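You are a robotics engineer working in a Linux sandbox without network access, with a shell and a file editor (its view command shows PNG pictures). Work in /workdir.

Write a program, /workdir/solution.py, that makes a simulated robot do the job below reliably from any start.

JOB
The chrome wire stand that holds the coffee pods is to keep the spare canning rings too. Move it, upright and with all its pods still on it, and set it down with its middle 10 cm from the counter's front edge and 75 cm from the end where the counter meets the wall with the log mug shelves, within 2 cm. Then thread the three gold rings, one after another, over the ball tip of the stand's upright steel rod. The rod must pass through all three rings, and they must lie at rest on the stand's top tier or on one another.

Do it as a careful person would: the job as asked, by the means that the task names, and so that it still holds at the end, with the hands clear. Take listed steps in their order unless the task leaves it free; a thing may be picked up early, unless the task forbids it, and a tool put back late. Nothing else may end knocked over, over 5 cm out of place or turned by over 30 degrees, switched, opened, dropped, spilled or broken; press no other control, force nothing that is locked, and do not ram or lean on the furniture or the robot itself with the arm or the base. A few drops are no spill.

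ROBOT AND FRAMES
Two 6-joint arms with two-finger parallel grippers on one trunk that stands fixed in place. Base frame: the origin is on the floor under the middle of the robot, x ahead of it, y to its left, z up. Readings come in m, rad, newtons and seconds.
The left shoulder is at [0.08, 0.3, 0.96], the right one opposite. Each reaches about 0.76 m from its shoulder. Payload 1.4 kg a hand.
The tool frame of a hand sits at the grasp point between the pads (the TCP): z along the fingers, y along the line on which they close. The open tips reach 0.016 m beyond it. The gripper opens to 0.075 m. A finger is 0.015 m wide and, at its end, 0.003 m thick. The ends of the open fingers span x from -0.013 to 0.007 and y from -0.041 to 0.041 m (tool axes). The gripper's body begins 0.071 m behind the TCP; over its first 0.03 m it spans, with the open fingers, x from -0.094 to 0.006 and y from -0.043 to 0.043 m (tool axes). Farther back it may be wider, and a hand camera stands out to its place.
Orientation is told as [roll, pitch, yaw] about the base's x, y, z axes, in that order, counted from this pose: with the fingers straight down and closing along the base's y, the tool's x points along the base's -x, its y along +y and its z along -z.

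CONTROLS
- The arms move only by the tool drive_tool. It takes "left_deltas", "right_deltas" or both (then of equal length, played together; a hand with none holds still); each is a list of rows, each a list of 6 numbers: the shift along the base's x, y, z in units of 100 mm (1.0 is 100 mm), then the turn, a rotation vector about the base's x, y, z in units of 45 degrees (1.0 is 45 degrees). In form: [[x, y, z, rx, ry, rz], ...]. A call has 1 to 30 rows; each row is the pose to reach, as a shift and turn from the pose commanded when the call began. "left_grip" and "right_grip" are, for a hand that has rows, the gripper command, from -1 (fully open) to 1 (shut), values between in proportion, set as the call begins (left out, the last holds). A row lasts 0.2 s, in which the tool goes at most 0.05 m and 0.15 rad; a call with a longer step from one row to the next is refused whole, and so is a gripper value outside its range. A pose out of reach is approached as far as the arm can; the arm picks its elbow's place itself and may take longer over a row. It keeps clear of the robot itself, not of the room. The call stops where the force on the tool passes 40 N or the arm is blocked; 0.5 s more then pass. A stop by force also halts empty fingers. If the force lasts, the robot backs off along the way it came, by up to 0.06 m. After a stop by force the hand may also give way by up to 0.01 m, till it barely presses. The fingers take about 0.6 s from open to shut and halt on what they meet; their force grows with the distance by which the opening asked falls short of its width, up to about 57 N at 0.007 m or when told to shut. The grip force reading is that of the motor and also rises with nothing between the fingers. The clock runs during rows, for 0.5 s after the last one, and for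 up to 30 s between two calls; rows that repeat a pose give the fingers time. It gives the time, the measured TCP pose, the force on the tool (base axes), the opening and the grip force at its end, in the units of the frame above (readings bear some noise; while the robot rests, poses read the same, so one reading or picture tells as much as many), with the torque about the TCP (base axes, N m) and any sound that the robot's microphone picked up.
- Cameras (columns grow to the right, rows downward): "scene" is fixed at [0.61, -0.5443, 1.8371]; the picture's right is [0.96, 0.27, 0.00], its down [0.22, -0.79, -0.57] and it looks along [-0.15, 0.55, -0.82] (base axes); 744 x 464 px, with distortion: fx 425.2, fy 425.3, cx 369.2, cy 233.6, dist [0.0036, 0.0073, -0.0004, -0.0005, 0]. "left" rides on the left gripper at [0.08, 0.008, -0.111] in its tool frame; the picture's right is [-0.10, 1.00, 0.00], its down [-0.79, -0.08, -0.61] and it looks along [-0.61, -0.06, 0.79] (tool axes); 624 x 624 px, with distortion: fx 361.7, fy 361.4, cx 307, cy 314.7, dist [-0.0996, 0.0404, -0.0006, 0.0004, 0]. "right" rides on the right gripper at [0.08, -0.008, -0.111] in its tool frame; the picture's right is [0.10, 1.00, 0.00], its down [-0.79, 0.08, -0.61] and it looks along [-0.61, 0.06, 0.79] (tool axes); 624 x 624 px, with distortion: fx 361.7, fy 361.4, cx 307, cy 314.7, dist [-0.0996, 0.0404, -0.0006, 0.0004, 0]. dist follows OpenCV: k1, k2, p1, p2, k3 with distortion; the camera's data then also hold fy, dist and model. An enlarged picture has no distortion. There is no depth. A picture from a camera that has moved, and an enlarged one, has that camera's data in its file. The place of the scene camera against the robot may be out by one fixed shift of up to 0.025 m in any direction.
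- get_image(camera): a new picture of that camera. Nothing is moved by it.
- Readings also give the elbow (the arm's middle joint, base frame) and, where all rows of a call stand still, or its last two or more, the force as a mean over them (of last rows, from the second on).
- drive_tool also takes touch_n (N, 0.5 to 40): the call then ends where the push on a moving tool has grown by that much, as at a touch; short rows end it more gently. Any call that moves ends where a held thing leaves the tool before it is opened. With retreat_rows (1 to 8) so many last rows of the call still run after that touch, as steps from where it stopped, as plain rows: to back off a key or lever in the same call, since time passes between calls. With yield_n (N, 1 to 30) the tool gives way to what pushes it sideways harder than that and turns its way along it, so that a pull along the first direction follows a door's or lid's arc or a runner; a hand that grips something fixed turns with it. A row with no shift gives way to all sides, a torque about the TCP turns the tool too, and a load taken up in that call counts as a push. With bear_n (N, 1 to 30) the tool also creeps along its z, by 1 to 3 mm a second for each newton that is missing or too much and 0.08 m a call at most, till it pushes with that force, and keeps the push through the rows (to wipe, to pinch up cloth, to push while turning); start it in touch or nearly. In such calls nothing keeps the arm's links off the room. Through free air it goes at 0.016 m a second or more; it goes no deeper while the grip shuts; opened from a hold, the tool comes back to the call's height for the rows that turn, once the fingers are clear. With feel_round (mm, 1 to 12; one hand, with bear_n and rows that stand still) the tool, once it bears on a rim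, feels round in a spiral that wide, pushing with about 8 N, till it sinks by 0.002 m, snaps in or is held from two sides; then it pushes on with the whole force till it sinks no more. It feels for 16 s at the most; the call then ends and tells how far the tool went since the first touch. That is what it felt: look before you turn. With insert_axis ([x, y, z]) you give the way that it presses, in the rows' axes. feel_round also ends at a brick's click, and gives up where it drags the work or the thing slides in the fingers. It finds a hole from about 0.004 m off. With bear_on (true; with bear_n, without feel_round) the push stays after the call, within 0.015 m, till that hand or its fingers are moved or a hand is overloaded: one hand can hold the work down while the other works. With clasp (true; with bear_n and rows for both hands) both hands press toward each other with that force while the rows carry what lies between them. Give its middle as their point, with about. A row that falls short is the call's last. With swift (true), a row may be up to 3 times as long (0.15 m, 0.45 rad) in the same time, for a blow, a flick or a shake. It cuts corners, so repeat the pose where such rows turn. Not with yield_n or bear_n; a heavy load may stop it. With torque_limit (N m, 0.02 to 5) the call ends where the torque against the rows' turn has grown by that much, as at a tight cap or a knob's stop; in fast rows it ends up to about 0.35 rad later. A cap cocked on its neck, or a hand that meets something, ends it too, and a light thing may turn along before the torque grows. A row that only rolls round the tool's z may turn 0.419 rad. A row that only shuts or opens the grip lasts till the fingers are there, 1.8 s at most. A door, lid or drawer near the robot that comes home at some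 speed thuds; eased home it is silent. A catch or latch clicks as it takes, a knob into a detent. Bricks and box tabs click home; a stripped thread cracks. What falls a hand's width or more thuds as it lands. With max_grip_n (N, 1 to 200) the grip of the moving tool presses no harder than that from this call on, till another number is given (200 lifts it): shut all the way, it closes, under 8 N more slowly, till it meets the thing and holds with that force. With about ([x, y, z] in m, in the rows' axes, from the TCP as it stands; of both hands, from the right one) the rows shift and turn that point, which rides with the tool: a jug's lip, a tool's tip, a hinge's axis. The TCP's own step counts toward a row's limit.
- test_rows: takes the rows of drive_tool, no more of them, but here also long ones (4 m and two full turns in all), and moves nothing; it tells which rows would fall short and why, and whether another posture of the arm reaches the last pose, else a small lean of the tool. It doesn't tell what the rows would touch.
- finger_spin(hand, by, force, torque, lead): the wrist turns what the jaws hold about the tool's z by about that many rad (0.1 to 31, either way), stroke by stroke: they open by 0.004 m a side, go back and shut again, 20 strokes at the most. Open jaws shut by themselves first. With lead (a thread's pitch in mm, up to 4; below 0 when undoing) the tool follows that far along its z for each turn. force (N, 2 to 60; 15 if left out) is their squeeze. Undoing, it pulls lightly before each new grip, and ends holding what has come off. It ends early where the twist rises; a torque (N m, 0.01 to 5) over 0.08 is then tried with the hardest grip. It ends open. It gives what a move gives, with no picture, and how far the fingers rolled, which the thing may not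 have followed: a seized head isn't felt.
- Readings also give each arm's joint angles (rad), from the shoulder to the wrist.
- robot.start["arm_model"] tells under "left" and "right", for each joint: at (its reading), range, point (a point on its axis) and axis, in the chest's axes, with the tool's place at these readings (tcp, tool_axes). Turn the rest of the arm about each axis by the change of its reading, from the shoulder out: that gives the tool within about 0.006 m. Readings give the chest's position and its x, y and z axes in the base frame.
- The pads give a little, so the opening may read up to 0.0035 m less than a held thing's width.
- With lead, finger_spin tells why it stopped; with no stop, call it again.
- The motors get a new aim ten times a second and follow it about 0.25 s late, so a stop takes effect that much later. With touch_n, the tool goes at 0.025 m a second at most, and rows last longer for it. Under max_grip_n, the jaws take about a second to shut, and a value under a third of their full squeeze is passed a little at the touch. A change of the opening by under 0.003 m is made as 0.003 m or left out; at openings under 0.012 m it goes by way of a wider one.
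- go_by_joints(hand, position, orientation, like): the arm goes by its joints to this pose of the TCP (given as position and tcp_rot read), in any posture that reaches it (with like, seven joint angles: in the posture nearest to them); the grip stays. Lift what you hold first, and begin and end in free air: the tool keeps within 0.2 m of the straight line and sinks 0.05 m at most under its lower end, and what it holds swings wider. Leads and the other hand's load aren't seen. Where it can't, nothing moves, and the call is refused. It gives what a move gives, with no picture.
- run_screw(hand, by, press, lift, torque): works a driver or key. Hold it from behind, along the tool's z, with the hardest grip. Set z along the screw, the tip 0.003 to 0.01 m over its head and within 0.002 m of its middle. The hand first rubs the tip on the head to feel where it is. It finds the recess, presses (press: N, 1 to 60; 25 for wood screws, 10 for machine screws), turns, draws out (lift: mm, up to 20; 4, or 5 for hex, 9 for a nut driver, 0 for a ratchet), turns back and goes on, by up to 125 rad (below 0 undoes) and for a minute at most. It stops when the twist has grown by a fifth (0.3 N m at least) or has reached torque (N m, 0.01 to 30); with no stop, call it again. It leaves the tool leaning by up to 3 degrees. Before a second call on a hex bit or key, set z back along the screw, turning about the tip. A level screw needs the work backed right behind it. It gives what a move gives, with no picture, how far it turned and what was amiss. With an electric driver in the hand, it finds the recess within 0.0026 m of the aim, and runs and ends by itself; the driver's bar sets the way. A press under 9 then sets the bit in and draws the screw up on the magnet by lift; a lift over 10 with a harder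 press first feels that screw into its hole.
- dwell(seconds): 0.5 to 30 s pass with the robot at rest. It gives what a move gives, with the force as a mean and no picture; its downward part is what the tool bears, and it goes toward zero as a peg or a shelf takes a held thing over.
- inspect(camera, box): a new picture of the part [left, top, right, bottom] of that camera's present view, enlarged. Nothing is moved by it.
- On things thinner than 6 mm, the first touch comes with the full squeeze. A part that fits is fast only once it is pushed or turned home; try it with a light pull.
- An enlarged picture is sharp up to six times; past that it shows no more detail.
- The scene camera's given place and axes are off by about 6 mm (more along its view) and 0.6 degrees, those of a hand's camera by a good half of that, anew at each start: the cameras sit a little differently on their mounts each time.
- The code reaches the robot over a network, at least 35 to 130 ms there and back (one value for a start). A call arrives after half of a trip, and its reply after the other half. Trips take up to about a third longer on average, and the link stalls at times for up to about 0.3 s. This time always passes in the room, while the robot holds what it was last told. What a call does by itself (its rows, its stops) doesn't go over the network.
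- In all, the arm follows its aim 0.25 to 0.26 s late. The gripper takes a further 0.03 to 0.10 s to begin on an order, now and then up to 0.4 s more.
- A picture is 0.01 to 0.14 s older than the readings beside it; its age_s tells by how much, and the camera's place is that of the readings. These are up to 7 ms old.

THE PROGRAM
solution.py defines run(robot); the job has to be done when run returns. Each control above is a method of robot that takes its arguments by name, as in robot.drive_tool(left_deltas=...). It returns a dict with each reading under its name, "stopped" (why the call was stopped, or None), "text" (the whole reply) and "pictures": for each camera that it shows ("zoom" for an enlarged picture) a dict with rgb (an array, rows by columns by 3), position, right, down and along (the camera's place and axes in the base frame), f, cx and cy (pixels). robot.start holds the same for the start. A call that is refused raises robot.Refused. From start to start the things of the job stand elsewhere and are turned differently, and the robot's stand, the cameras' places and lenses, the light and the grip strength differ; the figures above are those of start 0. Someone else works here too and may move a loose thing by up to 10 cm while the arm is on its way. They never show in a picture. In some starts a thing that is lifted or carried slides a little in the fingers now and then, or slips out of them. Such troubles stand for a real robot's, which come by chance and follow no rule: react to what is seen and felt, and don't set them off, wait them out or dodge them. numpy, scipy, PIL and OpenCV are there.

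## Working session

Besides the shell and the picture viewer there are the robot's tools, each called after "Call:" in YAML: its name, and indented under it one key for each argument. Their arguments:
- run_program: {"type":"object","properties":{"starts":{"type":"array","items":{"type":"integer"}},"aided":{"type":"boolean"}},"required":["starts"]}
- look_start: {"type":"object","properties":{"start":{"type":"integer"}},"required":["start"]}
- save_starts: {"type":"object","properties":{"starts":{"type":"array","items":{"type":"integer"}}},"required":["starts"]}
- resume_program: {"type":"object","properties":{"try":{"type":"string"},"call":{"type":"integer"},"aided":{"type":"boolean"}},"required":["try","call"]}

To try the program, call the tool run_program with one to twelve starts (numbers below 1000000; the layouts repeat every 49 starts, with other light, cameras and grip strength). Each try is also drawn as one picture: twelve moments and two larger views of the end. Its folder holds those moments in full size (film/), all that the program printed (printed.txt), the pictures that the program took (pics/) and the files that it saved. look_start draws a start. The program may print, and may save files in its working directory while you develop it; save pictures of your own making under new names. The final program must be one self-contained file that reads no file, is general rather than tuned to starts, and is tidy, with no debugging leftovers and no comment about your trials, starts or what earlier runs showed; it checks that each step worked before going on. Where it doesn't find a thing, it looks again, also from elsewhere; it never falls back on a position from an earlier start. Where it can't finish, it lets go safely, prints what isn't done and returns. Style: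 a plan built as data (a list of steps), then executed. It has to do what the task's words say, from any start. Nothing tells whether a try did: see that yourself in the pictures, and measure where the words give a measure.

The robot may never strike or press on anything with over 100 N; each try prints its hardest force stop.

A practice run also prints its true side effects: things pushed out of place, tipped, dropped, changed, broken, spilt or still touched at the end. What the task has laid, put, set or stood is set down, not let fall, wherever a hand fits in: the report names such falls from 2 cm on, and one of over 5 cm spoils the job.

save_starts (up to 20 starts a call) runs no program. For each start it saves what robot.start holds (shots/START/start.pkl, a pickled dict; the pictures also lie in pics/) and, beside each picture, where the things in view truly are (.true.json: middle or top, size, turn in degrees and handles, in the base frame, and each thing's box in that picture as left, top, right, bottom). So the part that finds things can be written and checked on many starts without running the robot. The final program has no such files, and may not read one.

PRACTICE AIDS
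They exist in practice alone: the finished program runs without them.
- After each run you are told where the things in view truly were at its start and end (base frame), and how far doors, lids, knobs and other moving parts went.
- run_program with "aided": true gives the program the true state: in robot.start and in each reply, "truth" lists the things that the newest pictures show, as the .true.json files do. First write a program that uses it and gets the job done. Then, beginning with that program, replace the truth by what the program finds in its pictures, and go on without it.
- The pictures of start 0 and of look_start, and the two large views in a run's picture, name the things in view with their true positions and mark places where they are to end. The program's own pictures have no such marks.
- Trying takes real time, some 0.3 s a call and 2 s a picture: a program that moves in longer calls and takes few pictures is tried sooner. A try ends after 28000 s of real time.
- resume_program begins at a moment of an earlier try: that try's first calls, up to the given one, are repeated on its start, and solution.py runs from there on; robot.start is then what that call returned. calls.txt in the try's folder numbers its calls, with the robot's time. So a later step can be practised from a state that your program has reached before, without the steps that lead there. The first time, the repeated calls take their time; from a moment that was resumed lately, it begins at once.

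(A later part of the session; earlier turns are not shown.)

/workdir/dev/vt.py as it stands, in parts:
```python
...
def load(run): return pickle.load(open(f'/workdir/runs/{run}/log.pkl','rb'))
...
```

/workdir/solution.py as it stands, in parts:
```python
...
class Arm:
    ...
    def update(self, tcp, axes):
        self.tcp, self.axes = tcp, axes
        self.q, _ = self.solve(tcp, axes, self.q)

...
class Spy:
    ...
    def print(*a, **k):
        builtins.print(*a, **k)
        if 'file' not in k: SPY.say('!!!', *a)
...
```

```bash
cd /workdir; for s in 35 33 31 28; do echo == $s; grep -E "carry_stand|place_stand|lower_stand|release_stand|take_stand .* g[5-9]\." runs/026_start$s/trace.txt | grep -v PIC | sed 's/  */ /g; s/(right hand): the arm was//; s/; the commanded pose//' | cut -c1-130; done
```

```text
== 35
[33] t=34.1 take_stand l n=3 [ 669 383 1122] t91 y17 g6.8 F[-6 -1 0] m4/1 
[34] t=36.4 carry_stand l n=6 [ 669 381 1127] t87 y13 g6.8 F[-1 0 -1] m99/15 w-0.159 L4.8 STOP row 6 (left hand): the arm was bloc
[36] t=38.1 lower_stand l n=2 [ 668 382 1126] t87 y13 g6.8 F[ 0 0 -2] m3/0 
[37] t=40.0 lower_stand l n=7 [ 669 381 1124] t88 y13 g6.8 F[1 0 3] m14/2 
[38] t=42.5 release_stand l n=3 [ 669 381 1125] t88 y13 g75.1 F[0 1 0] m14/2 
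[55] t=66.0 take_stand l n=3 [ 656 380 1123] t91 y17 g6.8 F[-5 -1 0] m4/0 
[56] t=67.8 carry_stand l n=6 [ 657 380 1150] t91 y13 g6.8 F[ 1 -1 -8] m77/11 w-0.106 L4.8 
[58] t=70.8 carry_stand l n=10 [ 593 286 1155] t92 y2 g6.8 F[ 6 0 -3] m63/11 w-0.130 L5.1 
[60] t=76.8 carry_stand l n=25 [ 594 -47 1156] t91 y-29 g6.8 F[-4 4 -6] m61/10 w-0.111 L4.9 
[62] t=79.9 carry_stand l n=10 [ 597 -146 1158] t92 y-35 g6.8 F[-6 6 -7] m63/10 w-0.107 L4.8 
[64] t=82.2 lower_stand l n=6 [ 597 -147 1130] t92 y-39 g6.8 F[ 7 -6 -3] m74/10 w-0.106 L4.8 
[65] t=84.3 lower_stand l n=8 [ 594 -148 1127] t94 y-40 g6.8 F[ 8 -8 4] m4/1 
[67] t=87.2 release_stand l n=3 [ 593 -149 1126] t94 y-40 g74.8 F[0 0 0] m5/1 
[87] t=109.8 take_stand r n=3 [ 578 -151 1136] t90 y27 g7.5 F[-3 -1 -1] m3/1 
[88] t=111.8 carry_stand r n=5 [ 576 -151 1140] t86 y23 g7.5 F[ 0 0 -2] m90/15 w-0.146 L4.8 STOP row 5  blocked 
[90] t=113.5 lower_stand r n=2 [ 575 -150 1139] t86 y23 g7.5 F[2 0 1] m3/1 
[91] t=115.7 lower_stand r n=8 [ 576 -151 1137] t88 y23 g7.1 F[2 0 1] m9/2 
[92] t=117.2 release_stand r n=3 [ 575 -150 1135] t87 y23 g74.5 F[1 0 2] m7/1 
[109] t=137.6 take_stand r n=3 [ 572 -156 1138] t91 y27 g7.5 F[-4 0 0] m3/1 
[110] t=139.6 carry_stand r n=5 [ 572 -158 1142] t86 y23 g7.1 F[-1 -1 -1] m93/15 w-0.164 L4.8 STOP row 5  blocked 
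[112] t=141.3 lower_stand r n=2 [ 571 -156 1141] t85 y23 g7.1 F[ 1 -1 -3] m6/1 
[113] t=143.1 lower_stand r n=6 [ 572 -156 1138] t86 y23 g7.1 F[-2 0 1] m12/1 
[114] t=144.6 release_stand r n=3 [ 572 -156 1136] t86 y23 g74.8 F[-1 0 1] m10/1 
[140] t=173.7 take_stand r n=3 [ 564 -160 1134] t89 y27 g7.1 F[-2 -1 0] m3/0 
[141] t=175.7 carry_stand r n=5 [ 562 -162 1139] t85 y22 g7.1 F[-1 0 -1] m91/15 w-0.159 L4.8 STOP row 5  blocked 
[143] t=177.5 lower_stand r n=2 [ 561 -160 1138] t85 y22 g7.1 F[2 0 0] m3/1 
[144] t=179.5 lower_stand r n=7 [ 562 -161 1136] t86 y22 g7.1 F[2 1 1] m8/1 
[145] t=181.0 release_stand r n=3 [ 561 -161 1132] t85 y22 g75.1 F[2 0 2] m4/1 
[163] t=201.7 take_stand r n=3 [ 555 -164 1135] t90 y27 g7.1 F[-2 -1 -1] m2/1 
[164] t=203.7 carry_stand r n=5 [ 555 -167 1140] t86 y22 g7.1 F[-1 0 -2] m90/15 w-0.149 L4.8 STOP row 5  blocked 
[166] t=205.5 lower_stand r n=2 [ 554 -165 1139] t86 y22 g7.1 F[4 0 2] m2/1 
[167] t=207.4 lower_stand r n=7 [ 555 -165 1136] t87 y22 g7.1 F[-2 -1 1] m13/2 
[168] t=209.4 release_stand r n=3 [ 554 -165 1131] t86 y22 g75.1 F[-2 0 0] m7/1 
[186] t=229.9 take_stand r n=3 [ 548 -167 1137] t91 y26 g7.1 F[-4 -1 0] m2/0 
[187] t=232.0 carry_stand r n=5 [ 548 -170 1143] t86 y22 g7.1 F[-1 0 -3] m87/15 w-0.159 L4.8 STOP row 5  blocked 
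[189] t=233.7 lower_stand r n=2 [ 548 -168 1141] t86 y22 g7.1 F[ 3 -1 2] m3/1 
[190] t=235.9 lower_stand r n=8 [ 548 -168 1139] t88 y22 g7.1 F[1 0 3] m13/2 
[191] t=237.4 release_stand r n=3 [ 548 -169 1134] t87 y22 g75.1 F[1 0 1] m8/1 
[209] t=258.4 take_stand r n=3 [ 539 -170 1137] t90 y26 g7.1 F[-4 -2 0] m2/0 
[210] t=260.4 carry_stand r n=5 [ 538 -172 1142] t86 y22 g7.1 F[-1 -1 -2] m87/15 w-0.160 L4.8 STOP row 5  blocked 
[212] t=262.4 lower_stand r n=2 [ 537 -170 1141] t86 y22 g7.1 F[ 3 -1 2] m2/1 
[213] t=264.5 lower_stand r n=8 [ 537 -171 1139] t87 y22 g7.1 F[2 0 2] m10/1 
[214] t=266.1 release_stand r n=3 [ 536 -172 1131] t86 y22 g75.1 F[0 0 1] m2/0 
== 33
[36] t=37.7 take_stand l n=3 [ 659 321 1109] t89 y11 g7.3 F[-4 0 0] m5/1 
[37] t=39.3 carry_stand l n=5 [ 661 319 1131] t88 y7 g7.3 F[ 0 0 -8] m79/12 w-0.111 L4.8 
[39] t=42.8 carry_stand l n=11 [ 590 217 1142] t89 y-4 g7.3 F[ 5 -1 -3] m66/11 w-0.126 L5.3 
[41] t=48.0 carry_stand l n=20 [ 588 -53 1145] t89 y-29 g7.3 F[-6 4 -8] m62/10 w-0.115 L5.2 
[43] t=51.2 carry_stand l n=10 [ 594 -146 1145] t89 y-35 g7.3 F[-7 8 -9] m65/10 w-0.121 L5.0 
[45] t=53.6 lower_stand l n=6 [ 594 -146 1117] t89 y-39 g7.3 F[ 7 -7 -1] m78/11 w-0.124 L5.0 
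[46] t=55.6 lower_stand l n=7 [ 593 -149 1113] t90 y-40 g7.3 F[ 8 -7 3] m5/1 
[48] t=58.1 place_stand l n=6 [ 594 -144 1133] t90 y-35 g7.0 F[-4 4 -7] m73/11 w-0.112 L5.0 
[50] t=60.4 lower_stand l n=5 [ 596 -145 1120] t90 y-39 g7.0 F[ 3 -2 -4] m70/11 w-0.141 L5.0 
[51] t=62.6 lower_stand l n=8 [ 596 -145 1113] t90 y-39 g7.0 F[ 2 -2 1] m4/0 
[53] t=65.7 release_stand l n=3 [ 596 -146 1113] t90 y-39 g75.0 F[0 0 0] m4/0 
[74] t=92.0 take_stand r n=3 [ 583 -157 1127] t88 y27 g7.3 F[-4 -1 0] m3/1 
[75] t=94.1 carry_stand r n=5 [ 582 -158 1132] t83 y24 g7.3 F[ 0 0 -1] m91/15 w-0.154 L4.8 STOP row 5  blocked 
[77] t=96.0 lower_stand r n=2 [ 580 -155 1131] t83 y24 g7.3 F[3 0 2] m2/1 
[78] t=98.2 lower_stand r n=8 [ 581 -156 1129] t85 y24 g7.3 F[1 0 3] m10/1 
[79] t=99.8 release_stand r n=3 [ 581 -156 1126] t84 y24 g75.0 F[1 1 2] m8/1 
[96] t=122.0 take_stand r n=3 [ 573 -159 1128] t88 y27 g7.3 F[-3 -1 1] m3/0 
[97] t=124.2 carry_stand r n=5 [ 574 -160 1132] t84 y23 g7.3 F[-1 0 -2] m89/15 w-0.150 L4.8 STOP row 5  blocked 
[99] t=126.1 lower_stand r n=2 [ 573 -157 1132] t85 y23 g7.3 F[2 0 3] m3/1 
[100] t=128.3 lower_stand r n=8 [ 572 -158 1130] t86 y23 g7.3 F[3 1 2] m6/1 
[101] t=129.9 release_stand r n=3 [ 571 -159 1127] t85 y23 g75.0 F[1 0 2] m3/0 
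[120] t=153.1 take_stand r n=3 [ 565 -164 1128] t88 y27 g7.3 F[-4 1 0] m3/0 
[121] t=154.8 carry_stand r n=5 [ 566 -164 1153] t87 y23 g7.3 F[ 6 1 -5] m67/11 w-0.100 L4.8 
[123] t=156.8 carry_stand r n=4 [ 574 -189 1164] t89 y18 g7.3 F[-8 -1 -8] m58/10 w-0.122 L5.0 
[125] t=159.3 place_stand r n=4 [ 583 -206 1132] t85 y14 g7.3 F[ 0 1 -1] m78/14 w-0.179 L5.0 STOP row 4  blocked 
[127] t=161.2 lower_stand r n=2 [ 582 -202 1131] t84 y14 g7.3 F[ 0 -1 -3] m7/1 
[128] t=163.0 lower_stand r n=6 [ 582 -203 1129] t85 y14 g7.3 F[1 0 3] m10/1 
[129] t=164.6 release_stand r n=3 [ 582 -203 1125] t85 y14 g74.8 F[-2 1 0] m6/1 
[146] t=186.3 take_stand r n=3 [ 575 -205 1127] t88 y22 g7.0 F[-3 -1 0] m3/0 
[147] t=188.0 carry_stand r n=5 [ 576 -205 1153] t88 y18 g7.0 F[-1 0 -8] m67/11 w-0.107 L4.8 
[149] t=189.9 carry_stand r n=4 [ 586 -202 1161] t89 y14 g7.0 F[-4 -1 -6] m57/10 w-0.120 L5.0 
[151] t=192.8 lower_stand r n=6 [ 586 -203 1128] t88 y11 g7.0 F[-1 -1 0] m57/10 w-0.135 L5.0 STOP row 6  blocked 
[153] t=195.3 lower_stand r n=5 [ 588 -204 1127] t89 y11 g7.0 F[-3 0 2] m11/1 
[155] t=197.8 release_stand r n=3 [ 589 -203 1122] t88 y11 g75.0 F[-2 0 1] m6/1 
== 31
[33] t=31.7 take_stand l n=3 [ 651 383 1117] t85 y18 g6.8 F[-4 -1 1] m5/1 
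[34] t=33.4 carry_stand l n=5 [ 653 382 1144] t85 y14 g6.8 F[ 1 -1 -8] m74/11 w-0.100 L4.8 
[36] t=36.9 carry_stand l n=12 [ 543 280 1144] t86 y3 g6.8 F[-1 0 -7] m58/10 w-0.109 L5.0 
[38] t=43.7 carry_stand l n=28 [ 540 -98 1152] t87 y-35 g6.6 F[ -9 9 -10] m57/9 w-0.096 L5.1 
[40] t=47.3 carry_stand l n=12 [ 547 -196 1151] t91 y-40 g6.6 F[-6 7 -8] m63/10 w-0.108 L4.7 
[42] t=49.7 place_stand l n=4 [ 542 -200 1131] t88 y-44 g6.6 F[-4 4 -3] m88/14 w-0.152 L4.7 STOP row 4 (left hand): the arm was bl
[44] t=51.4 lower_stand l n=2 [ 540 -203 1130] t88 y-44 g6.6 F[ 4 -3 3] m2/1 
[45] t=53.6 lower_stand l n=8 [ 541 -200 1129] t89 y-44 g6.6 F[ 5 -4 3] m3/1 
[46] t=56.0 release_stand l n=3 [ 540 -201 1128] t89 y-44 g74.8 F[0 0 0] m3/1 
[78] t=88.7 take_stand r n=3 [ 523 -190 1142] t90 y21 g7.5 F[-3 -1 0] m3/0 
[79] t=90.7 carry_stand r n=5 [ 524 -191 1148] t86 y18 g7.7 F[ 0 -1 -2] m84/14 w-0.150 L4.8 STOP row 5  blocked 
[81] t=92.4 lower_stand r n=2 [ 522 -188 1146] t86 y18 g7.5 F[ 3 -1 2] m4/0 
[82] t=94.8 lower_stand r n=9 [ 522 -190 1144] t88 y18 g7.5 F[2 0 3] m11/1 
[83] t=96.4 release_stand r n=3 [ 521 -189 1139] t87 y18 g74.8 F[0 0 1] m5/1 
[110] t=126.2 take_stand r n=3 [ 515 -191 1142] t89 y22 g7.5 F[-4 -1 1] m3/0 
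[111] t=128.3 carry_stand r n=5 [ 514 -191 1146] t85 y18 g7.7 F[-2 -1 -2] m85/15 w-0.149 L4.8 STOP row 5  blocked 
[113] t=130.0 lower_stand r n=2 [ 512 -189 1145] t86 y18 g7.5 F[1 1 2] m2/1 
[114] t=132.2 lower_stand r n=8 [ 511 -189 1143] t87 y18 g7.5 F[2 0 2] m8/1 
[115] t=133.7 release_stand r n=3 [ 510 -189 1136] t86 y18 g75.0 F[0 0 0] m1/0 
[133] t=154.4 take_stand r n=3 [ 505 -192 1142] t90 y22 g7.5 F[-3 -1 0] m3/1 
[134] t=156.5 carry_stand r n=5 [ 504 -192 1148] t85 y18 g7.5 F[ 0 0 -1] m84/15 w-0.162 L4.8 STOP row 5  blocked 
[136] t=158.4 lower_stand r n=2 [ 503 -189 1146] t86 y18 g7.5 F[0 0 2] m3/1 
[137] t=160.8 lower_stand r n=9 [ 500 -190 1145] t87 y18 g7.5 F[2 0 2] m7/1 
[138] t=162.3 release_stand r n=3 [ 499 -191 1139] t86 y18 g74.6 F[1 0 0] m1/0 
[170] t=193.3 take_stand r n=3 [ 492 -192 1141] t90 y22 g7.5 F[-3 -1 0] m3/0 
[171] t=195.5 carry_stand r n=5 [ 491 -193 1146] t85 y19 g7.5 F[-1 0 -2] m83/15 w-0.161 L4.8 STOP row 5  blocked 
[173] t=197.2 lower_stand r n=2 [ 489 -190 1145] t85 y18 g7.3 F[1 0 3] m2/1 
[174] t=199.4 lower_stand r n=8 [ 489 -191 1143] t87 y18 g7.3 F[2 0 2] m8/1 
[175] t=201.0 release_stand r n=3 [ 487 -191 1135] t86 y18 g75.0 F[1 0 1] m1/0 
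[195] t=223.5 take_stand r n=3 [ 482 -194 1142] t90 y23 g7.1 F[-4 0 0] m3/1 
[196] t=225.1 carry_stand r n=5 [ 483 -193 1168] t89 y19 g7.1 F[ 2 0 -7] m64/11 w-0.101 L4.8 
[198] t=227.4 carry_stand r n=6 [ 528 -196 1171] t90 y15 g7.1 F[-4 -1 -7] m60/11 w-0.123 L5.1 
[200] t=229.7 place_stand r n=4 [ 530 -196 1150] t87 y11 g7.1 F[ 0 0 -1] m71/14 w-0.183 L5.1 STOP row 4  blocked 
[202] t=231.4 lower_stand r n=2 [ 529 -194 1148] t87 y11 g7.1 F[ 0 -1 1] m2/1 
[203] t=233.4 lower_stand r n=7 [ 530 -193 1146] t89 y11 g7.1 F[0 0 3] m11/2 
[204] t=235.3 release_stand r n=3 [ 529 -193 1143] t88 y11 g74.6 F[ 0 -1 1] m8/1 
== 28
[33] t=31.2 take_stand l n=3 [ 586 380 1111] t84 y19 g7.0 F[-2 -1 1] m3/1 
[34] t=32.8 carry_stand l n=5 [ 588 379 1138] t84 y15 g7.0 F[ 1 0 -9] m67/11 w-0.108 L4.8 
[36] t=35.8 carry_stand l n=10 [ 546 279 1138] t84 y2 g7.0 F[ 3 0 -4] m59/10 w-0.112 L5.0 
[38] t=42.5 carry_stand l n=28 [ 544 -98 1141] t84 y-35 g7.0 F[-6 5 -8] m62/10 w-0.103 L5.1 
[40] t=46.0 carry_stand l n=12 [ 550 -194 1147] t85 y-41 g7.0 F[-6 8 -8] m63/10 w-0.096 L5.0 
[42] t=48.6 lower_stand l n=7 [ 549 -195 1121] t86 y-44 g6.7 F[ 6 -7 -2] m73/11 w-0.117 L5.0 
[43] t=50.9 lower_stand l n=9 [ 545 -194 1117] t88 y-45 g6.7 F[ 5 -5 2] m5/1 
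[45] t=53.0 release_stand l n=3 [ 545 -193 1111] t86 y-45 g74.9 F[ 0 -1 -1] m4/0 
```

```bash
cd /workdir; ls runs/025_start33 runs/026_start35; for r in 019 020 021 023 024 025; do echo == $r; cut -c1-170 runs/${r}_start33/printed.txt | head -60; done
```

```text
runs/025_start33:
calls.txt
film
film.png
printed.txt
solution.py

runs/026_start35:
calls.txt
film
film.png
log.pkl
pics
printed.txt
solution.py
trace.txt
== 019
A 100 11 28 0 dt 1.2 cmd [100.  11.] rise 8.0 pitch -5.3 F [-0.3, 0.5, -0.7] stopped in row 28 (right hand): the arm was blocked; the com
A 100 11 14 0 dt 1.1 cmd [100.  11.] rise 7.0 pitch -4.3 F [-1.3, -0.6, -1.0] stopped in row 14 (right hand): the arm was blocked; the com
A 100 11 6 0 dt 1.1 cmd [100.  11.] rise 6.0 pitch -4.4 F [-0.8, 0.2, -0.9] stopped in row 6 (right hand): the arm was blocked; the comm
A 100 11 6 1 dt 1.1 cmd [100.  11.] rise 6.0 pitch -4.7 F [-1.1, -0.3, -1.2] stopped in row 7 (right hand): the arm was blocked; the comm
A 100 11 6 4 dt 0.6 cmd [100.  11.] rise 35.0 pitch 1.0 F [-2.3, 0.2, -7.3] None
   down -100.0 -11.0 25 0 dt 0.7 cmd [0. 0.] rise -1.0 pitch -0.4 F [5.1, 0.8, 4.1] None
B 50 9 2 0 dt 0.6 cmd [50.  9.] rise 3.0 pitch 0.8 F [1.5, 1.3, -0.1] None
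B 50 2 2 0 dt 0.7 cmd [100.  11.] rise 37.0 pitch 1.0 F [-0.8, -0.1, -7.4] None
   down -100.0 -11.0 25 0 dt 0.6 cmd [0. 0.] rise -0.0 pitch -0.3 F [4.5, 1.3, 1.9] None
C 65 11 6 0 dt 0.6 cmd [65. 11.] rise 6.0 pitch 1.0 F [-3.2, -0.1, -5.7] None
C 35 0 4 0 dt 0.6 cmd [100.  11.] rise 34.0 pitch 0.8 F [-4.1, -0.1, -9.9] None
   down -100.0 -11.0 25 0 dt 0.7 cmd [0. 0.] rise -0.0 pitch -0.3 F [3.2, 0.0, 2.5] None
D 50 9 6 0 dt 0.6 cmd [50.  9.] rise 2.0 pitch 0.8 F [-0.1, -0.3, -3.3] None
D 25 2 5 0 dt 0.7 cmd [75. 11.] rise 12.0 pitch 0.9 F [-5.9, -1.1, -10.5] None
D 25 0 5 0 dt 0.6 cmd [100.  11.] rise 36.0 pitch 1.0 F [-1.6, -0.5, -9.7] None
D 10 0 1 0 dt 0.6 cmd [110.  11.] rise 48.0 pitch 1.2 F [-4.2, -0.3, -9.3] None
D -10 0 1 0 dt 1.1 cmd [100.  11.] rise 7.0 pitch -5.4 F [-0.1, 0.0, -2.7] stopped in row 1 (right hand): the arm was blocked; the comm
== 020
A 100 11 6 2 dt 0.6 cmd [100.  11.] rise 41.0 pitch 0.9 F [-2.5, -0.1, -7.3] None
A 100 11 6 3 dt 0.6 cmd [100.  11.] rise 38.0 pitch 1.2 F [-3.0, -0.6, -7.8] None
A 100 11 6 4 dt 0.6 cmd [100.  11.] rise 37.0 pitch 0.9 F [-3.3, -0.7, -9.2] None
A 100 11 14 2 dt 0.6 cmd [100.  11.] rise 36.0 pitch 0.7 F [-2.3, 0.0, -6.2] None
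A 100 11 14 3 dt 1.1 cmd [100.  11.] rise 8.0 pitch -4.8 F [-0.3, -0.1, -1.7] stopped in row 17 (right hand): the arm was blocked; the com
A 100 11 14 4 dt 0.7 cmd [100.  11.] rise 35.0 pitch 0.7 F [-2.6, -0.5, -7.4] None
A 100 11 14 6 dt 0.6 cmd [100.  11.] rise 34.0 pitch 0.5 F [-2.4, 0.5, -7.2] None
D 50 9 4 0 dt 0.7 cmd [50.  9.] rise 4.0 pitch 0.9 F [2.0, 0.3, -2.1] None
D 50 2 4 0 dt 0.6 cmd [100.  11.] rise 34.0 pitch 1.0 F [-2.5, 0.3, -8.9] None
D 10 0 1 4 dt 0.6 cmd [110.  11.] rise 46.0 pitch 1.3 F [-1.4, -0.8, -7.7] None
D -10 0 1 4 dt 1.1 cmd [100.  11.] rise 8.0 pitch -5.0 F [-0.3, -0.4, -1.9] stopped in row 5 (right hand): the arm was blocked; the comm
D 50 9 4 0 dt 0.6 cmd [50.  9.] rise 4.0 pitch 0.9 F [6.4, 1.6, -4.4] None
D 50 2 4 0 dt 0.6 cmd [100.  11.] rise 34.0 pitch 0.7 F [-0.9, 0.3, -9.0] None
D 10 0 1 3 dt 1.2 cmd [110.  11.] rise 8.0 pitch -5.6 F [0.1, 0.3, -2.7] stopped in row 4 (right hand): the arm was blocked; the comm
D 50 9 4 0 dt 0.6 cmd [50.  9.] rise 4.0 pitch 0.9 F [0.6, 0.6, -2.4] None
D 50 2 4 0 dt 0.7 cmd [100.  11.] rise 36.0 pitch 1.2 F [-3.3, -1.2, -8.0] None
D 10 0 1 2 dt 0.6 cmd [110.  11.] rise 47.0 pitch 1.0 F [-2.4, -0.9, -8.1] None
D -10 0 1 2 dt 1.1 cmd [100.  11.] rise 8.0 pitch -5.6 F [-0.3, 0.4, 0.0] stopped in row 3 (right hand): the arm was blocked; the comm
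D 50 9 4 0 dt 0.6 cmd [50.  9.] rise 4.0 pitch 0.9 F [6.3, 1.2, -1.1] None
D 50 2 4 0 dt 1.3 cmd [100.  11.] rise 6.0 pitch -4.6 F [0.1, 0.7, -1.7] stopped in row 4 (right hand): the arm was blocked; the comm
D 50 9 4 0 dt 0.6 cmd [50.  9.] rise 3.0 pitch 0.7 F [3.5, 1.3, -2.8] None
D 50 2 4 0 dt 0.6 cmd [100.  11.] rise 36.0 pitch 0.9 F [-1.7, 0.3, -9.4] None
D 10 0 1 0 dt 0.6 cmd [110.  11.] rise 46.0 pitch 0.7 F [-7.7, -0.8, -10.2] None
D -10 0 1 0 dt 1.2 cmd [100.  11.] rise 7.0 pitch -5.7 F [-0.1, 0.4, -1.1] stopped in row 1 (right hand): the arm was blocked; the comm
== 021
D 50 9 4 {} cmd [50.  9.] miss [-0.  0. 49.] 49 8.8 F [-0.3, 0.9, 0.4] [-0.16, -0.07, -0.08] stopped in row 4 (right hand): the arm was blocked; the comm
D 50 9 4 {} cmd [50.  9.] miss [ 0. -1. 48.] 49 8.8 F [-0.3, -0.1, 0.1] [-0.19, -0.07, -0.09] stopped in row 4 (right hand): the arm was blocked; the comm
D 50 9 4 {} cmd [50.  9.] miss [-0.  0. 46.] 46 8.1 F [1.9, 1.0, -1.1] [-0.14, -0.02, 0.06] None
D 35 2 4 {} cmd [85. 11.] miss [-3.  0. 61.] 61 9.9 F [-6.3, -0.9, -9.8] [-0.02, -0.18, -0.03] None
D 8 0 1 {} cmd [93. 11.] miss [-4. -0. 62.] 63 10.0 F [-4.7, -1.0, -7.7] [-0.05, -0.09, -0.01] None
D 8 0 1 {} cmd [101.  11.] miss [-4. -1. 61.] 62 9.9 F [-6.6, -1.5, -10.0] [-0.03, -0.17, -0.01] None
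D -8 0 1 {} cmd [93. 11.] miss [-4. -1. 54.] 54 9.6 F [4.3, 1.9, -0.3] [-0.06, 0.1, 0.0] None
D -8 0 1 {} cmd [85. 11.] miss [-0. -1. 79.] 79 14.5 F [-1.3, -0.5, -1.5] [-0.09, 0.01, 0.03] stopped in row 1 (right hand): the arm was blocked; the comm
D 50 9 4 {'swift': True} cmd [50.  9.] miss [-2.  0. 46.] 46 8.3 F [2.6, 0.6, -2.1] [-0.24, 0.05, -0.03] None
D 35 2 4 {'swift': True} cmd [85. 11.] miss [-3. -1. 66.] 66 10.6 F [-7.7, -2.1, -9.3] [-0.01, -0.13, -0.02] None
D 10 0 1 {'swift': True} cmd [95. 11.] miss [-4. -1. 64.] 64 10.3 F [-3.0, -0.3, -9.3] [0.03, -0.17, 0.0] None
D 10 0 1 {'swift': True} cmd [105.  11.] miss [-5. -1. 64.] 65 10.3 F [0.1, 0.4, -7.5] [-0.04, -0.16, -0.01] None
D -10 0 1 {'swift': True} cmd [95. 11.] miss [-1.  0. 88.] 88 16.0 F [-2.6, -0.6, -2.9] [-0.09, -0.05, -0.01] stopped in row 1 (right hand): the arm was blocked; the comm
D 50 9 4 {'touch_n': 40} cmd [50.  9.] miss [-2.  1. 46.] 47 7.9 F [3.1, -0.4, -4.1] [-0.2, -0.11, 0.08] None
D 35 2 4 {'touch_n': 40} cmd [85. 11.] miss [-3.  0. 67.] 67 10.7 F [-1.4, -0.1, -7.7] [-0.03, -0.12, 0.0] None
D 10 0 1 {'touch_n': 40} cmd [95. 11.] miss [-5.  1. 66.] 66 10.4 F [-2.1, 0.3, -7.1] [-0.05, -0.17, -0.05] None
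D 10 0 1 {'touch_n': 40} cmd [105.  11.] miss [-5.  0. 66.] 67 10.4 F [-1.1, -0.4, -7.9] [-0.03, -0.14, 0.01] None
D -10 0 1 {'touch_n': 40} cmd [95. 11.] miss [-1.  1. 88.] 88 15.7 F [-1.7, -1.0, -1.8] [-0.07, -0.02, 0.0] stopped in row 1 (right hand): the arm was blocked; the comm
D 50 9 4 {'torque_limit': 5} cmd [50.  9.] miss [-2.  1. 47.] 47 8.0 F [2.1, 0.4, -3.5] [-0.19, 0.04, -0.07] None
D 35 2 4 {'torque_limit': 5} cmd [85. 11.] miss [-5.  1. 66.] 66 10.4 F [-2.2, 0.2, -7.8] [-0.04, -0.13, -0.05] None
D 10 0 1 {'torque_limit': 5} cmd [95. 11.] miss [-5.  1. 67.] 68 10.5 F [-2.0, 0.2, -8.3] [-0.02, -0.18, -0.06] None
D 10 0 1 {'torque_limit': 5} cmd [105.  11.] miss [-6.  0. 65.] 65 10.2 F [-3.4, 0.0, -9.5] [-0.02, -0.16, -0.02] None
D -10 0 1 {'torque_limit': 5} cmd [95. 11.] miss [-6.  1. 59.] 59 10.1 F [8.9, 2.5, -1.0] [-0.04, 0.05, -0.08] None
D -10 0 1 {'torque_limit': 5} cmd [85. 11.] miss [-3.  1. 81.] 81 14.4 F [-0.5, -0.5, -2.2] [-0.07, -0.03, -0.01] stopped in row 1 (right hand): the arm was blocked; the 
== 023
100 yield_n 2.2 miss 58 10.1 None 
10 yield_n 0.9 miss 58 10.0 None 
10 yield_n 0.8 miss 57 9.9 None 
-10 yield_n 1.3 miss 97 18.3  the arm was blocked; the comm 
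100 yield_n 2.2 miss 64 10.3 None 
10 yield_n 0.8 miss 65 10.4 None 
10 yield_n 0.9 miss 61 10.0 None 
-10 yield_n 1.3 miss 99 18.3  the arm was blocked; the comm 
100 yield_n 2.2 miss 65 10.5 None 
10 yield_n 0.8 miss 64 10.3 None 
10 yield_n 0.9 miss 62 10.1 None 
-10 yield_n 1.3 miss 99 18.2  the arm was blocked; the comm 
== 024
[0.09] err [0.001 0.001 0.086] 
[0.1] err [0.001 0.005 0.086] 
[0.11] err [0.001 0.006 0.092] 
[0.12] err [0.001 0.01  0.093] 
[0.13] err [0.001 0.011 0.102] 
[0.14] err [0.002 0.014 0.105] 
[0.15] err [0.002 0.017 0.109] 
[0.16] err [0.003 0.016 0.117] 
[0.17] err [0.005 0.017 0.119] 
[0.18] err [0.006 0.019 0.122] 
[0.19] err [0.007 0.021 0.128] 
[0.2] err [0.008 0.022 0.131] 
[0.21] err [0.01  0.022 0.137] 
[0.22] err [0.011 0.023 0.141] 
[0.23] err [0.01  0.026 0.145] 
[0.24] err [0.012 0.025 0.155] 
limit 0.2399999999999999
Traceback (most recent call last):
  File "solution.py", line 668, in run
    go(es) and go([.05,0,0])
    ~~^^^^
  File "solution.py", line 659, in go
    r=robot.drive_tool(right_deltas=[list(np.r_[(p-c[0])/.1,rotvec_of(R@c[1].T)/(np.pi/4)]) for p,R in P]); a.read(r); cmd[0]=P[-1]
Refused: row 2 steps farther than a row can; nothing moved
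== 025
(95, 10, 0, 0) moved [ 3.3  1.1 34. ] pitch 0.21 turn 2.44
(95, 10, 0, 0) BLOCK
(95, 9, 0, 0) BLOCK
(95, 8, 0, 0) moved [ 1.6  0.1 32.7] pitch -1.23 turn 2.63
(95, 10, 4, 0) moved [ 0.8 -1.4 38.6] pitch 0.94 turn 4.12
(95, 10, -4, 0) moved [ 5.6 -1.1 27.9] pitch -0.28 turn 5.21
(95, 10, 4, 0) moved [ 0.9 -0.4 39.4] pitch 1.41 turn 4.35
(95, 10, -4, 0) moved [ 6.  -2.6 27.6] pitch -0.39 turn 5.10
(95, 9, 4, 0) moved [ 1.6  0.6 43.3] pitch 0.98 turn 4.45
(95, 12.5, 0, 0) moved [ 4.5 -1.  28.9] pitch 2.33 turn 3.59
(95, 12.5, 0, 0) moved [ 4.5 -0.8 33.8] pitch 2.78 turn 3.71
(95, 12.5, 0, 0) moved [ 4.6 -1.3 30.4] pitch 2.30 turn 3.52
(110, 12.5, 0, 0) moved [ 5.2 -0.9 44.8] pitch 2.32 turn 3.25
(-10, 0, 0, 10) moved [ 2.6 -9.5  3.1] pitch 0.90 turn 0.95
(10, 0, 0, -10) moved [-2.7  8.3 -3.6] pitch -1.18 turn 1.24
(-10, 0, 3, 0) moved [-1.7  1.5  7.1] pitch 1.73 turn 3.21
(10, 0, -3, 0) moved [ 2.1 -2.5 -4.5] pitch -1.35 turn 3.03
(-4, 0, 0, 0) BLOCK
(110, 12.5, 0, 0) moved [ 5.   0.6 45.2] pitch 2.31 turn 3.18
(-10, 0, 0, 10) BLOCK
(110, 12.5, 0, 0) BLOCK
```

```bash
cd /workdir; tail -45 runs/025_start33/solution.py; sed -n '86,90p' runs/026_start35/calls.txt | cut -c1-700; grep -h "STOP" runs/00[1-9]*/trace.txt | head -3 | cut -c1-300; grep -rh "arm was blocked" runs/*/printed.txt runs/*/calls.txt | awk '{print length, $0}' | sort -n | tail -2 | cut -c1-500; python3 - <<'E'
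import pickle
L=pickle.load(open('/workdir/runs/026_start35/log.pkl','rb'))
print({e['state'].get('stopped') for e in L})
print(L[-1]['state'])
E
```

```text
import numpy as np, pickle
from scipy.spatial.transform import Rotation as Ro
def run(robot):
    np.set_printoptions(precision=1, suppress=True, linewidth=200)
    s = robot.start; p0 = np.array(s['right_position']); e0 = s['right_tcp_rot']; R0 = Ro.from_euler('xyz', e0)
    ax = np.array([np.sin(.45), -np.cos(.45), 0]); st = dict(p=p0, R=R0, cp=p0, cR=R0)
    def go(dz, da, n, yaw=0, side=0, quiet=False):
        d = np.r_[0, 0, dz] / 1000 + ax * side / 1000; w = np.radians(ax * da + [0, 0, yaw])
        r = robot.drive_tool(right_deltas=[list(np.r_[d * f / .1, w * f / (np.pi / 4)]) for f in np.arange(1, n + 1) / n])
        p = np.array(r['right_position']); R = Ro.from_euler('xyz', r['right_tcp_rot']); t = np.degrees((R * st['R'].inv()).as_rotvec())
        quiet or print((dz, da, yaw, side), 'BLOCK' if r['stopped'] else f"moved {(p - st['p']) * 1000} pitch {t @ ax:.2f} turn {np.linalg.norm(t):.2f}")
        st.update(p=p, R=R, cp=st['cp'] + d, cR=Ro.from_rotvec(w) * st['cR'])
        return not r['stopped']
    def reset(ok):
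        if ok:
            d = p0 - st['cp']; w = (R0 * st['cR'].inv()).as_rotvec()
            robot.drive_tool(right_deltas=[list(np.r_[d * f / .1, w * f / (np.pi / 4)]) for f in np.arange(1, 16) / 15])
        r = robot.go_by_joints(hand='right', position=p0.tolist(), orientation=e0)
        st.update(p=np.array(r['right_position']), R=Ro.from_euler('xyz', r['right_tcp_rot']), cp=p0, cR=R0)
    reset(False)
    for da, yaw in ((10, 0), (10, 0), (9, 0), (8, 0), (10, 4), (10, -4), (10, 4), (10, -4), (9, 4), (12.5, 0), (12.5, 0), (12.5, 0)):
        reset(go(95, da, 7, yaw))
    for k in range(3):
        ok = go(110, 12.5, 8)
        for m in ((-10, 0, 1, 0, 10), (10, 0, 1, 0, -10), (-10, 0, 1, 3, 0), (10, 0, 1, -3, 0), (-4, 0, 1), (4, 0, 1), (-20, 0, 2), (20, 0, 2), (-6, 0, 1), (6, 0, 1), (0, -1, 1), (0, 1, 1), (0, -2, 1)):
            ok = ok and go(*m)
        reset(ok)
86 107.8 s inspect
87 109.8 s drive_tool
88 111.8 s drive_tool
89 112.6 s go_by_joints
90 113.5 s drive_tool
174 D -10 0 1 {'torque_limit': 5} cmd [85. 11.] miss [-3.  1. 81.] 81 14.4 F [-0.5, -0.5, -2.2] [-0.07, -0.03, -0.01] stopped in row 1 (right hand): the arm was blocked; the comm
312 [25] t=33.8 left rows=4 at [0.59, -0.1492, 1.1189] tilt 84.3 yaw -35.0 gap 0.0073 F [-2.2, 2.7, -1.2] stopped in row 4 (left hand): the arm was blocked; the commanded pose is now the measured one ['stops so far: 1', 'stopped in row 4 (left hand): the arm was blocked; the commanded pose is now the measured one']
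{None}
{'stopped': None, 'time_s': 277.5, 'left_position': [0.2639, 0.1577, 1.1247], 'left_tcp_rot': [-0.001, -0.422, -0.607], 'left_contact_force': [-0.7, 2.7, -2.9], 'left_torque': [-0.06, -0.04, 0.04], 'left_finger_gap': 0.0748, 'left_grasp_force': 0.2, 'left_joint angles': [0.609, -0.15, 0.0, 1.368, 1.499, 1.569, 0.002], 'left_elbow': [0.0439, 0.3109, 1.2211], 'right_position': [0.2605, -0.3007, 0.9551], 'right_tcp_rot': [0.042, -0.363, -0.045], 'right_contact_force': [-1.1, -0.5, 0.4], 'right_torque': [0.0, -0.03, -0.02], 'right_finger_gap': 0.0751, 'right_grasp_force': 0.0, 'right_joint angles': [-0.037, -0.456, 0.0, 2.274, 0.96, 1.532, 0.007], 'right_elbow': [-0.0359, -0.296, 1.197], 'chest position': [0.0, -0.0002, 0.96], 'chest axes': [[1.0, 0.0, 0.0], [0.0, 1.0, 0.0], [0.0, 0.0, 1.0]], "left joints allow a turn about the tool's z of": [2.094, -2.269], "right joints allow a turn about the tool's z of": [2.269, -2.269], '2.51 times; it has an f, cx and cy of its own': '', '4.92 times; it has an f, cx and cy of its own': '', '1.00 times; it has an f, cx and cy of its own': '', '6.00 times; it has an f, cx and cy of its own': '', '5.92 times; it has an f, cx and cy of its own': '', '5.99 times; it has an f, cx and cy of its own': '', '4.17 times; it has an f, cx and cy of its own': '', '4.87 times; it has an f, cx and cy of its own': '', '1.41 times; it has an f, cx and cy of its own': '', '6.01 times; it has an f, cx and cy of its own': '', 'left_mean force': [-0.98, -0.06, -0.41], 'right_mean force': [0.26, 0.3, 0.77], '1.65 times; it has an f, cx and cy of its own': '', '0.94 times; it has an f, cx and cy of its own': '', 'stops so far': 7, 'stopped in row 6 (left hand)': 'the arm was blocked; the commanded pose is now the measured one', '4.24 times; it has an f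, cx and cy of its own': '', '3.98 times; it has an f, cx and cy of its own': '', '3.35 times; it has an f, cx and cy of its own': '', '3.18 times; it has an f, cx and cy of its own': '', '3.25 times; it has an f, cx and cy of its own': '', '3.69 times; it has an f, cx and cy of its own': '', '1.64 times; it has an f, cx and cy of its own': '', 'stopped in row 5 (right hand)': 'the arm was blocked; the commanded pose is now the measured one', '3.66 times; it has an f, cx and cy of its own': '', '1.66 times; it has an f, cx and cy of its own': '', '3.61 times; it has an f, cx and cy of its own': '', '5.95 times; it has an f, cx and cy of its own': '', '0.95 times; it has an f, cx and cy of its own': '', '3.58 times; it has an f, cx and cy of its own': '', '5.94 times; it has an f, cx and cy of its own': ''}
```

```bash
cd /workdir; cat > dev/x1.py <<'E'
import numpy as np
from scipy.spatial.transform import Rotation as Ro
def run(robot):
    np.set_printoptions(precision=1, suppress=True, linewidth=200)
    s = robot.start; p0 = np.array(s['right_position']); e0 = s['right_tcp_rot']; R0 = Ro.from_euler('xyz', e0)
    ax = np.array([np.sin(.45), -np.cos(.45), 0]); st = dict(p=p0, R=R0, cp=p0, cR=R0)
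    def note(name, r):
        p = np.array(r['right_position']); R = Ro.from_euler('xyz', r['right_tcp_rot'])
        print(name, 'BLOCK' if r['stopped'] else f"ok moved {(p - st['p']) * 1000} turn {np.degrees((R * st['R'].inv()).as_rotvec())} miss {np.linalg.norm(st['cp']-p)*1000:.0f}/{np.degrees((st['cR']*R.inv()).magnitude()):.1f} F {r['right_contact_force']} T {r['right_torque']}", flush=True)
        st.update(p=p, R=R); return not r['stopped']
    def go(name, *rows):
        D = [(np.r_[0, 0, dz] / 1000 + ax * side / 1000, np.radians(ax * da + [0, 0, yaw])) for dz, da, yaw, side in rows]
        r = robot.drive_tool(right_deltas=[list(np.r_[d / .1, w / (np.pi / 4)]) for d, w in D])
        st.update(cp=st['cp'] + D[-1][0], cR=Ro.from_rotvec(D[-1][1]) * st['cR'])
        return note(name, r)
    def joints(name, dz, da):
        st.update(cp=st['cp'] + [0, 0, dz / 1000], cR=Ro.from_rotvec(np.radians(ax * da)) * st['cR'])
        return note(name, robot.go_by_joints(hand='right', position=st['cp'].tolist(), orientation=st['cR'].as_euler('xyz').tolist()))
    def ramp(n, *end): return [tuple(f * np.array(end)) for f in np.arange(1, n + 1) / n]
    def reset():
        r = robot.go_by_joints(hand='right', position=p0.tolist(), orientation=e0)
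        st.update(p=np.array(r['right_position']), R=Ro.from_euler('xyz', r['right_tcp_rot']), cp=p0, cR=R0)
    def lift():
        for k in range(4):
            reset()
            if joints('  jlift', 88, 10.5) if k < 2 else go('  lift', *ramp(6, 95, 11, 0, 0), *[(95, 11, 0, 0)] * 3): return True
    lift()
    tests = dict(
        zero=lambda g: go('zero', (0, 0, 0, 0)),
        tiny=lambda g: go('tiny', (0, 0, 0, .1 * g)),
        side30=lambda g: go('side30', *ramp(2, 0, 0, 0, 30 * g)),
        side30hold=lambda g: go('side30hold', *ramp(2, 0, 0, 0, 30 * g), *[(0, 0, 0, 30 * g)] * 10),
        outback=lambda g: go('outback', (0, 0, 0, 15), (0, 0, 0, 30), (0, 0, 0, 30), (0, 0, 0, 15), (0, 0, 0, .1)),
        yaw6hold=lambda g: go('yaw6hold', *[(0, 0, -6 * g, 0)] * 10),
        jdown=lambda g: joints('jdown', -8 * g, 0),
        jsame=lambda g: joints('jsame', 0, 0),
    )
    for name, t in tests.items():
        for g in (1, -1, 1, -1):
            if not t(g): lift()
E
cp dev/x1.py solution.py
```

```text
(no output)
```

Call:
resume_program:
  try: "026_start35"
  call: 87

```text
start 35: the program ran to its end; ended at 175 s after 52 calls; force stops 0; side effects: pod tipped; pod on the floor; pod was pushed out of place; pod was pushed out of place; pod was pushed out of place; pod stand is still touched; picture: runs/027_start35/film.png
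truly, at the start (base frame, m): pod stand middle [0.663, 0.378, 1.035], turned 96.0 degrees; canning ring middle [0.62, 0.092, 0.917], turned -45.0 degrees; canning ring middle [0.595, -0.021, 0.917], turned 172.0 degrees; canning ring middle [0.567, -0.453, 0.917], turned -113.0 degrees; coffee pod middle [0.635, 0.343, 0.94], turned 96.0 degrees; coffee pod middle [0.628, 0.406, 0.94], turned 96.0 degrees; coffee pod middle [0.698, 0.35, 0.94], turned 96.0 degrees; coffee pod middle [0.691, 0.413, 0.94], turned 96.0 degrees; coffee cabinet right drawer middle [0.717, -0.274, 0.742], slid to 0.0 (shut 0.0, open 0.384); coffee cabinet left drawer middle [0.717, 0.242, 0.742], slid to 0.0 (shut 0.0, open 0.384)
truly, at the end (base frame, m): pod stand middle [0.592, -0.141, 1.072], turned 49.0 degrees; canning ring middle [0.62, 0.092, 0.917], turned -45.0 degrees; canning ring middle [0.567, -0.453, 0.917], turned -113.0 degrees; coffee pod middle [0.623, -0.141, 0.976], turned 51.0 degrees; coffee pod middle [0.57, -0.106, 0.979], turned 48.0 degrees; coffee pod middle [0.576, -0.197, 0.972], turned 50.0 degrees; creamer canister middle [0.765, 0.03, 1.035], turned -25.0 degrees; back door lever middle [0.348, 0.631, 0.98], turned to -0.0 degrees (shut 0.0, open 45.0); red door curtain middle [0.055, 0.472, 1.195], turned to 0.0 degrees (shut 0.0, open 80.0); back door middle [0.035, 0.631, 0.861], turned to 0.0 degrees (shut 0.0, open 100.0); coffee cabinet right drawer middle [0.717, -0.274, 0.742], slid to 0.0 (shut 0.0, open 0.384)
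truly, parts that move: coffee cabinet right drawer slides from 0 (shut) to 384 (open) mm: 0 at the start, 0 to 0 on the way, 0 at the end; coffee cabinet left drawer slides from 0 (shut) to 384 (open) mm: 0 at the start, 0 to 0 on the way, 0 at the end; red door curtain turns from 0 (shut) to 80 (open) degrees: 0 at the start, 0 to 0 on the way, 0 at the end; back door turns from 0 (shut) to 100 (open) degrees: 0 at the start, 0 to 0 on the way, 0 at the end; coffee maker lid turns from 0 (shut) to 75 (open) degrees: 54.9 at the start, 54.9 to 54.9 on the way, 54.9 at the end; pod coffee maker small cup button slides from 0 (shut) to 3 (open) mm: -0 at the start, -0 to -0 on the way, -0 at the end; pod coffee maker large cup button slides from 0 (shut) to 3 (open) mm: -0 at the start, -0 to -0 on the way, -0 at the end; back door lever turns from 0 (shut) to 45 (open) degrees: -0 at the start, -0 to -0 on the way, -0 at the end
 [-5.1, -0.1, -7.6] T [-0.08, -0.09, -0.09]
side30 BLOCK
  jlift ok moved [ 3.5  0.6 26.2] turn [ 2.3  0.2 -0.6] miss 62/10.1 F [-6.0, -0.5, -9.0] T [-0.04, -0.15, 0.02]
side30hold ok moved [ 12.  -30.5   8.2] turn [ 0.7 -0.7 -0.9] miss 54/9.3 F [-4.4, 0.1, -6.2] T [-0.09, -0.13, -0.09]
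side30hold BLOCK
  jlift ok moved [ 3.4  0.9 27.2] turn [ 2.5 -0.1 -0.5] miss 61/9.7 F [-1.8, -0.2, -9.6] T [0.02, -0.17, 0.02]
side30hold ok moved [ 12.2 -29.9   6.7] turn [ 0.5 -0.2 -0.8] miss 54/9.4 F [-4.0, -1.0, -7.5] T [-0.09, -0.08, -0.09]
side30hold BLOCK
  jlift ok moved [ 3.1  0.6 26.3] turn [ 2.5 -0.  -0.3] miss 63/10.0 F [-2.7, 0.0, -9.9] T [-0.03, -0.1, -0.02]
outback BLOCK
  jlift ok moved [ 3.9 -0.7 28. ] turn [ 2.5 -0.2 -0.8] miss 62/9.7 F [-5.4, -0.8, -8.6] T [-0.07, -0.19, -0.02]
outback BLOCK
  jlift ok moved [ 3.5  0.3 28.2] turn [ 2.3 -0.8 -0.5] miss 61/9.5 F [1.1, 0.9, -6.0] T [0.03, -0.08, 0.05]
outback BLOCK
  jlift ok moved [ 3.7 -0.4 28. ] turn [ 2.5 -0.4 -0.7] miss 62/9.9 F [-5.7, -0.9, -9.8] T [-0.03, -0.17, 0.03]
outback BLOCK
  jlift ok moved [ 4.2  0.  29.3] turn [ 2.5 -0.8 -0.5] miss 61/9.4 F [-3.6, -0.5, -9.5] T [0.0, -0.17, 0.03]
yaw6hold BLOCK
  jlift ok moved [ 3.4  2.1 31.2] turn [ 2.8 -0.5  0.2] miss 61/9.7 F [-4.6, -0.2, -9.5] T [-0.05, -0.16, -0.13]
yaw6hold ok moved [-4.1 -0.8  7.9] turn [ 1.3 -0.1  5.9] miss 53/9.3 F [-3.4, 0.2, -5.3] T [-0.08, -0.03, -0.04]
yaw6hold BLOCK
  jlift ok moved [ 3.9  0.6 32.2] turn [ 2.8 -0.7 -0.2] miss 60/9.6 F [-1.5, -0.4, -8.3] T [0.05, -0.14, 0.01]
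yaw6hold ok moved [-4.4 -0.3  5.8] turn [1.1 0.  5.5] miss 54/9.4 F [-5.0, -0.5, -6.9] T [-0.02, -0.05, -0.04]
jdown ok moved [0.9 0.3 1.5] turn [ 0.  -0.6  0. ] miss 44/8.8 F [0.1, 1.4, -1.5] T [-0.07, 0.09, -0.05]
jdown ok moved [ 0.1 -0.1 -2.2] turn [-0.1  0.7 -0.1] miss 54/9.5 F [-9.2, -0.3, -9.5] T [0.03, -0.15, -0.11]
jdown ok moved [0.5 0.1 1.2] turn [ 0.  -0.6 -0. ] miss 45/8.9 F [1.0, 1.4, -1.8] T [-0.04, 0.09, -0.04]
jdown ok moved [-0.7 -0.1 -1.4] turn [-0.   0.6 -0.1] miss 54/9.5 F [-5.8, -0.5, -10.2] T [-0.03, -0.15, -0.05]
jsame ok moved [0.1 0.  0.2] turn [ 0. -0. -0.] miss 54/9.5 F [-5.1, -1.0, -6.5] T [-0.04, -0.07, -0.07]
jsame ok moved [0.1 0.  0. ] turn [ 0.  -0.   0.1] miss 54/9.5 F [-5.6, -0.5, -7.5] T [-0.04, -0.07, -0.01]
jsame ok moved [0.  0.  0.1] turn [ 0. -0. -0.] miss 54/9.5 F [-4.4, -0.4, -7.0] T [-0.02, -0.07, -0.03]
jsame ok moved [0.  0.  0.1] turn [ 0.  -0.  -0.1] miss 54/9.5 F [-5.0, -0.2, -7.6] T [-0.03, -0.07, -0.08]
```

```bash
cd /workdir; head -24 runs/027_start35/printed.txt
```

```text
  jlift ok moved [ 3.3  0.8 29.7] turn [ 2.6 -0.1 -0.2] miss 58/9.5 F [-7.9, -0.5, -10.5] T [-0.05, -0.1, 0.03]
zero ok moved [-0.3  0.5  0. ] turn [-0.1  0.1  0.1] miss 58/9.6 F [-3.7, -1.1, -6.8] T [-0.01, -0.13, 0.0]
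zero ok moved [0. 0. 0.] turn [ 0.  -0.  -0.1] miss 58/9.6 F [-3.7, -0.5, -7.1] T [-0.02, -0.13, 0.02]
zero ok moved [0.  0.  0.1] turn [ 0.  -0.   0.1] miss 58/9.6 F [-4.3, -0.4, -7.4] T [-0.02, -0.11, 0.02]
zero ok moved [0.1 0.  0.1] turn [ 0.  -0.  -0.1] miss 58/9.6 F [-3.6, -1.3, -7.7] T [0.01, -0.14, 0.0]
tiny ok moved [0. 0. 0.] turn [ 0.1  0.  -0. ] miss 58/9.6 F [-3.3, -0.9, -7.1] T [-0.02, -0.12, 0.0]
tiny ok moved [0.  0.  0.1] turn [0. 0. 0.] miss 58/9.6 F [-4.4, -0.3, -6.9] T [-0.03, -0.17, 0.0]
tiny ok moved [0.  0.  0.1] turn [ 0.  -0.   0.1] miss 58/9.5 F [-3.1, -0.3, -7.5] T [-0.04, -0.16, 0.04]
tiny ok moved [0. 0. 0.] turn [ 0. -0. -0.] miss 58/9.5 F [-3.2, -0.2, -7.3] T [-0.05, -0.13, -0.02]
side30 ok moved [ 11.5 -28.1   1.3] turn [ 0.6  0.1 -0.7] miss 56/9.6 F [-9.4, -0.7, -9.1] T [-0.03, -0.14, -0.12]
side30 ok moved [-6.8 29.8 -4.2] turn [-0.4  0.5  0.8] miss 61/10.0 F [9.3, 1.0, -1.8] T [-0.03, 0.0, 0.06]
side30 ok moved [  8.  -29.8   4.3] turn [ 0.4 -0.5 -0.8] miss 56/9.5 F [-5.1, -0.1, -7.6] T [-0.08, -0.09, -0.09]
side30 BLOCK
  jlift ok moved [ 3.5  0.6 26.2] turn [ 2.3  0.2 -0.6] miss 62/10.1 F [-6.0, -0.5, -9.0] T [-0.04, -0.15, 0.02]
side30hold ok moved [ 12.  -30.5   8.2] turn [ 0.7 -0.7 -0.9] miss 54/9.3 F [-4.4, 0.1, -6.2] T [-0.09, -0.13, -0.09]
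side30hold BLOCK
  jlift ok moved [ 3.4  0.9 27.2] turn [ 2.5 -0.1 -0.5] miss 61/9.7 F [-1.8, -0.2, -9.6] T [0.02, -0.17, 0.02]
side30hold ok moved [ 12.2 -29.9   6.7] turn [ 0.5 -0.2 -0.8] miss 54/9.4 F [-4.0, -1.0, -7.5] T [-0.09, -0.08, -0.09]
side30hold BLOCK
  jlift ok moved [ 3.1  0.6 26.3] turn [ 2.5 -0.  -0.3] miss 63/10.0 F [-2.7, 0.0, -9.9] T [-0.03, -0.1, -0.02]
outback BLOCK
  jlift ok moved [ 3.9 -0.7 28. ] turn [ 2.5 -0.2 -0.8] miss 62/9.7 F [-5.4, -0.8, -8.6] T [-0.07, -0.19, -0.02]
outback BLOCK
  jlift ok moved [ 3.5  0.3 28.2] turn [ 2.3 -0.8 -0.5] miss 61/9.5 F [1.1, 0.9, -6.0] T [0.03, -0.08, 0.05]
```

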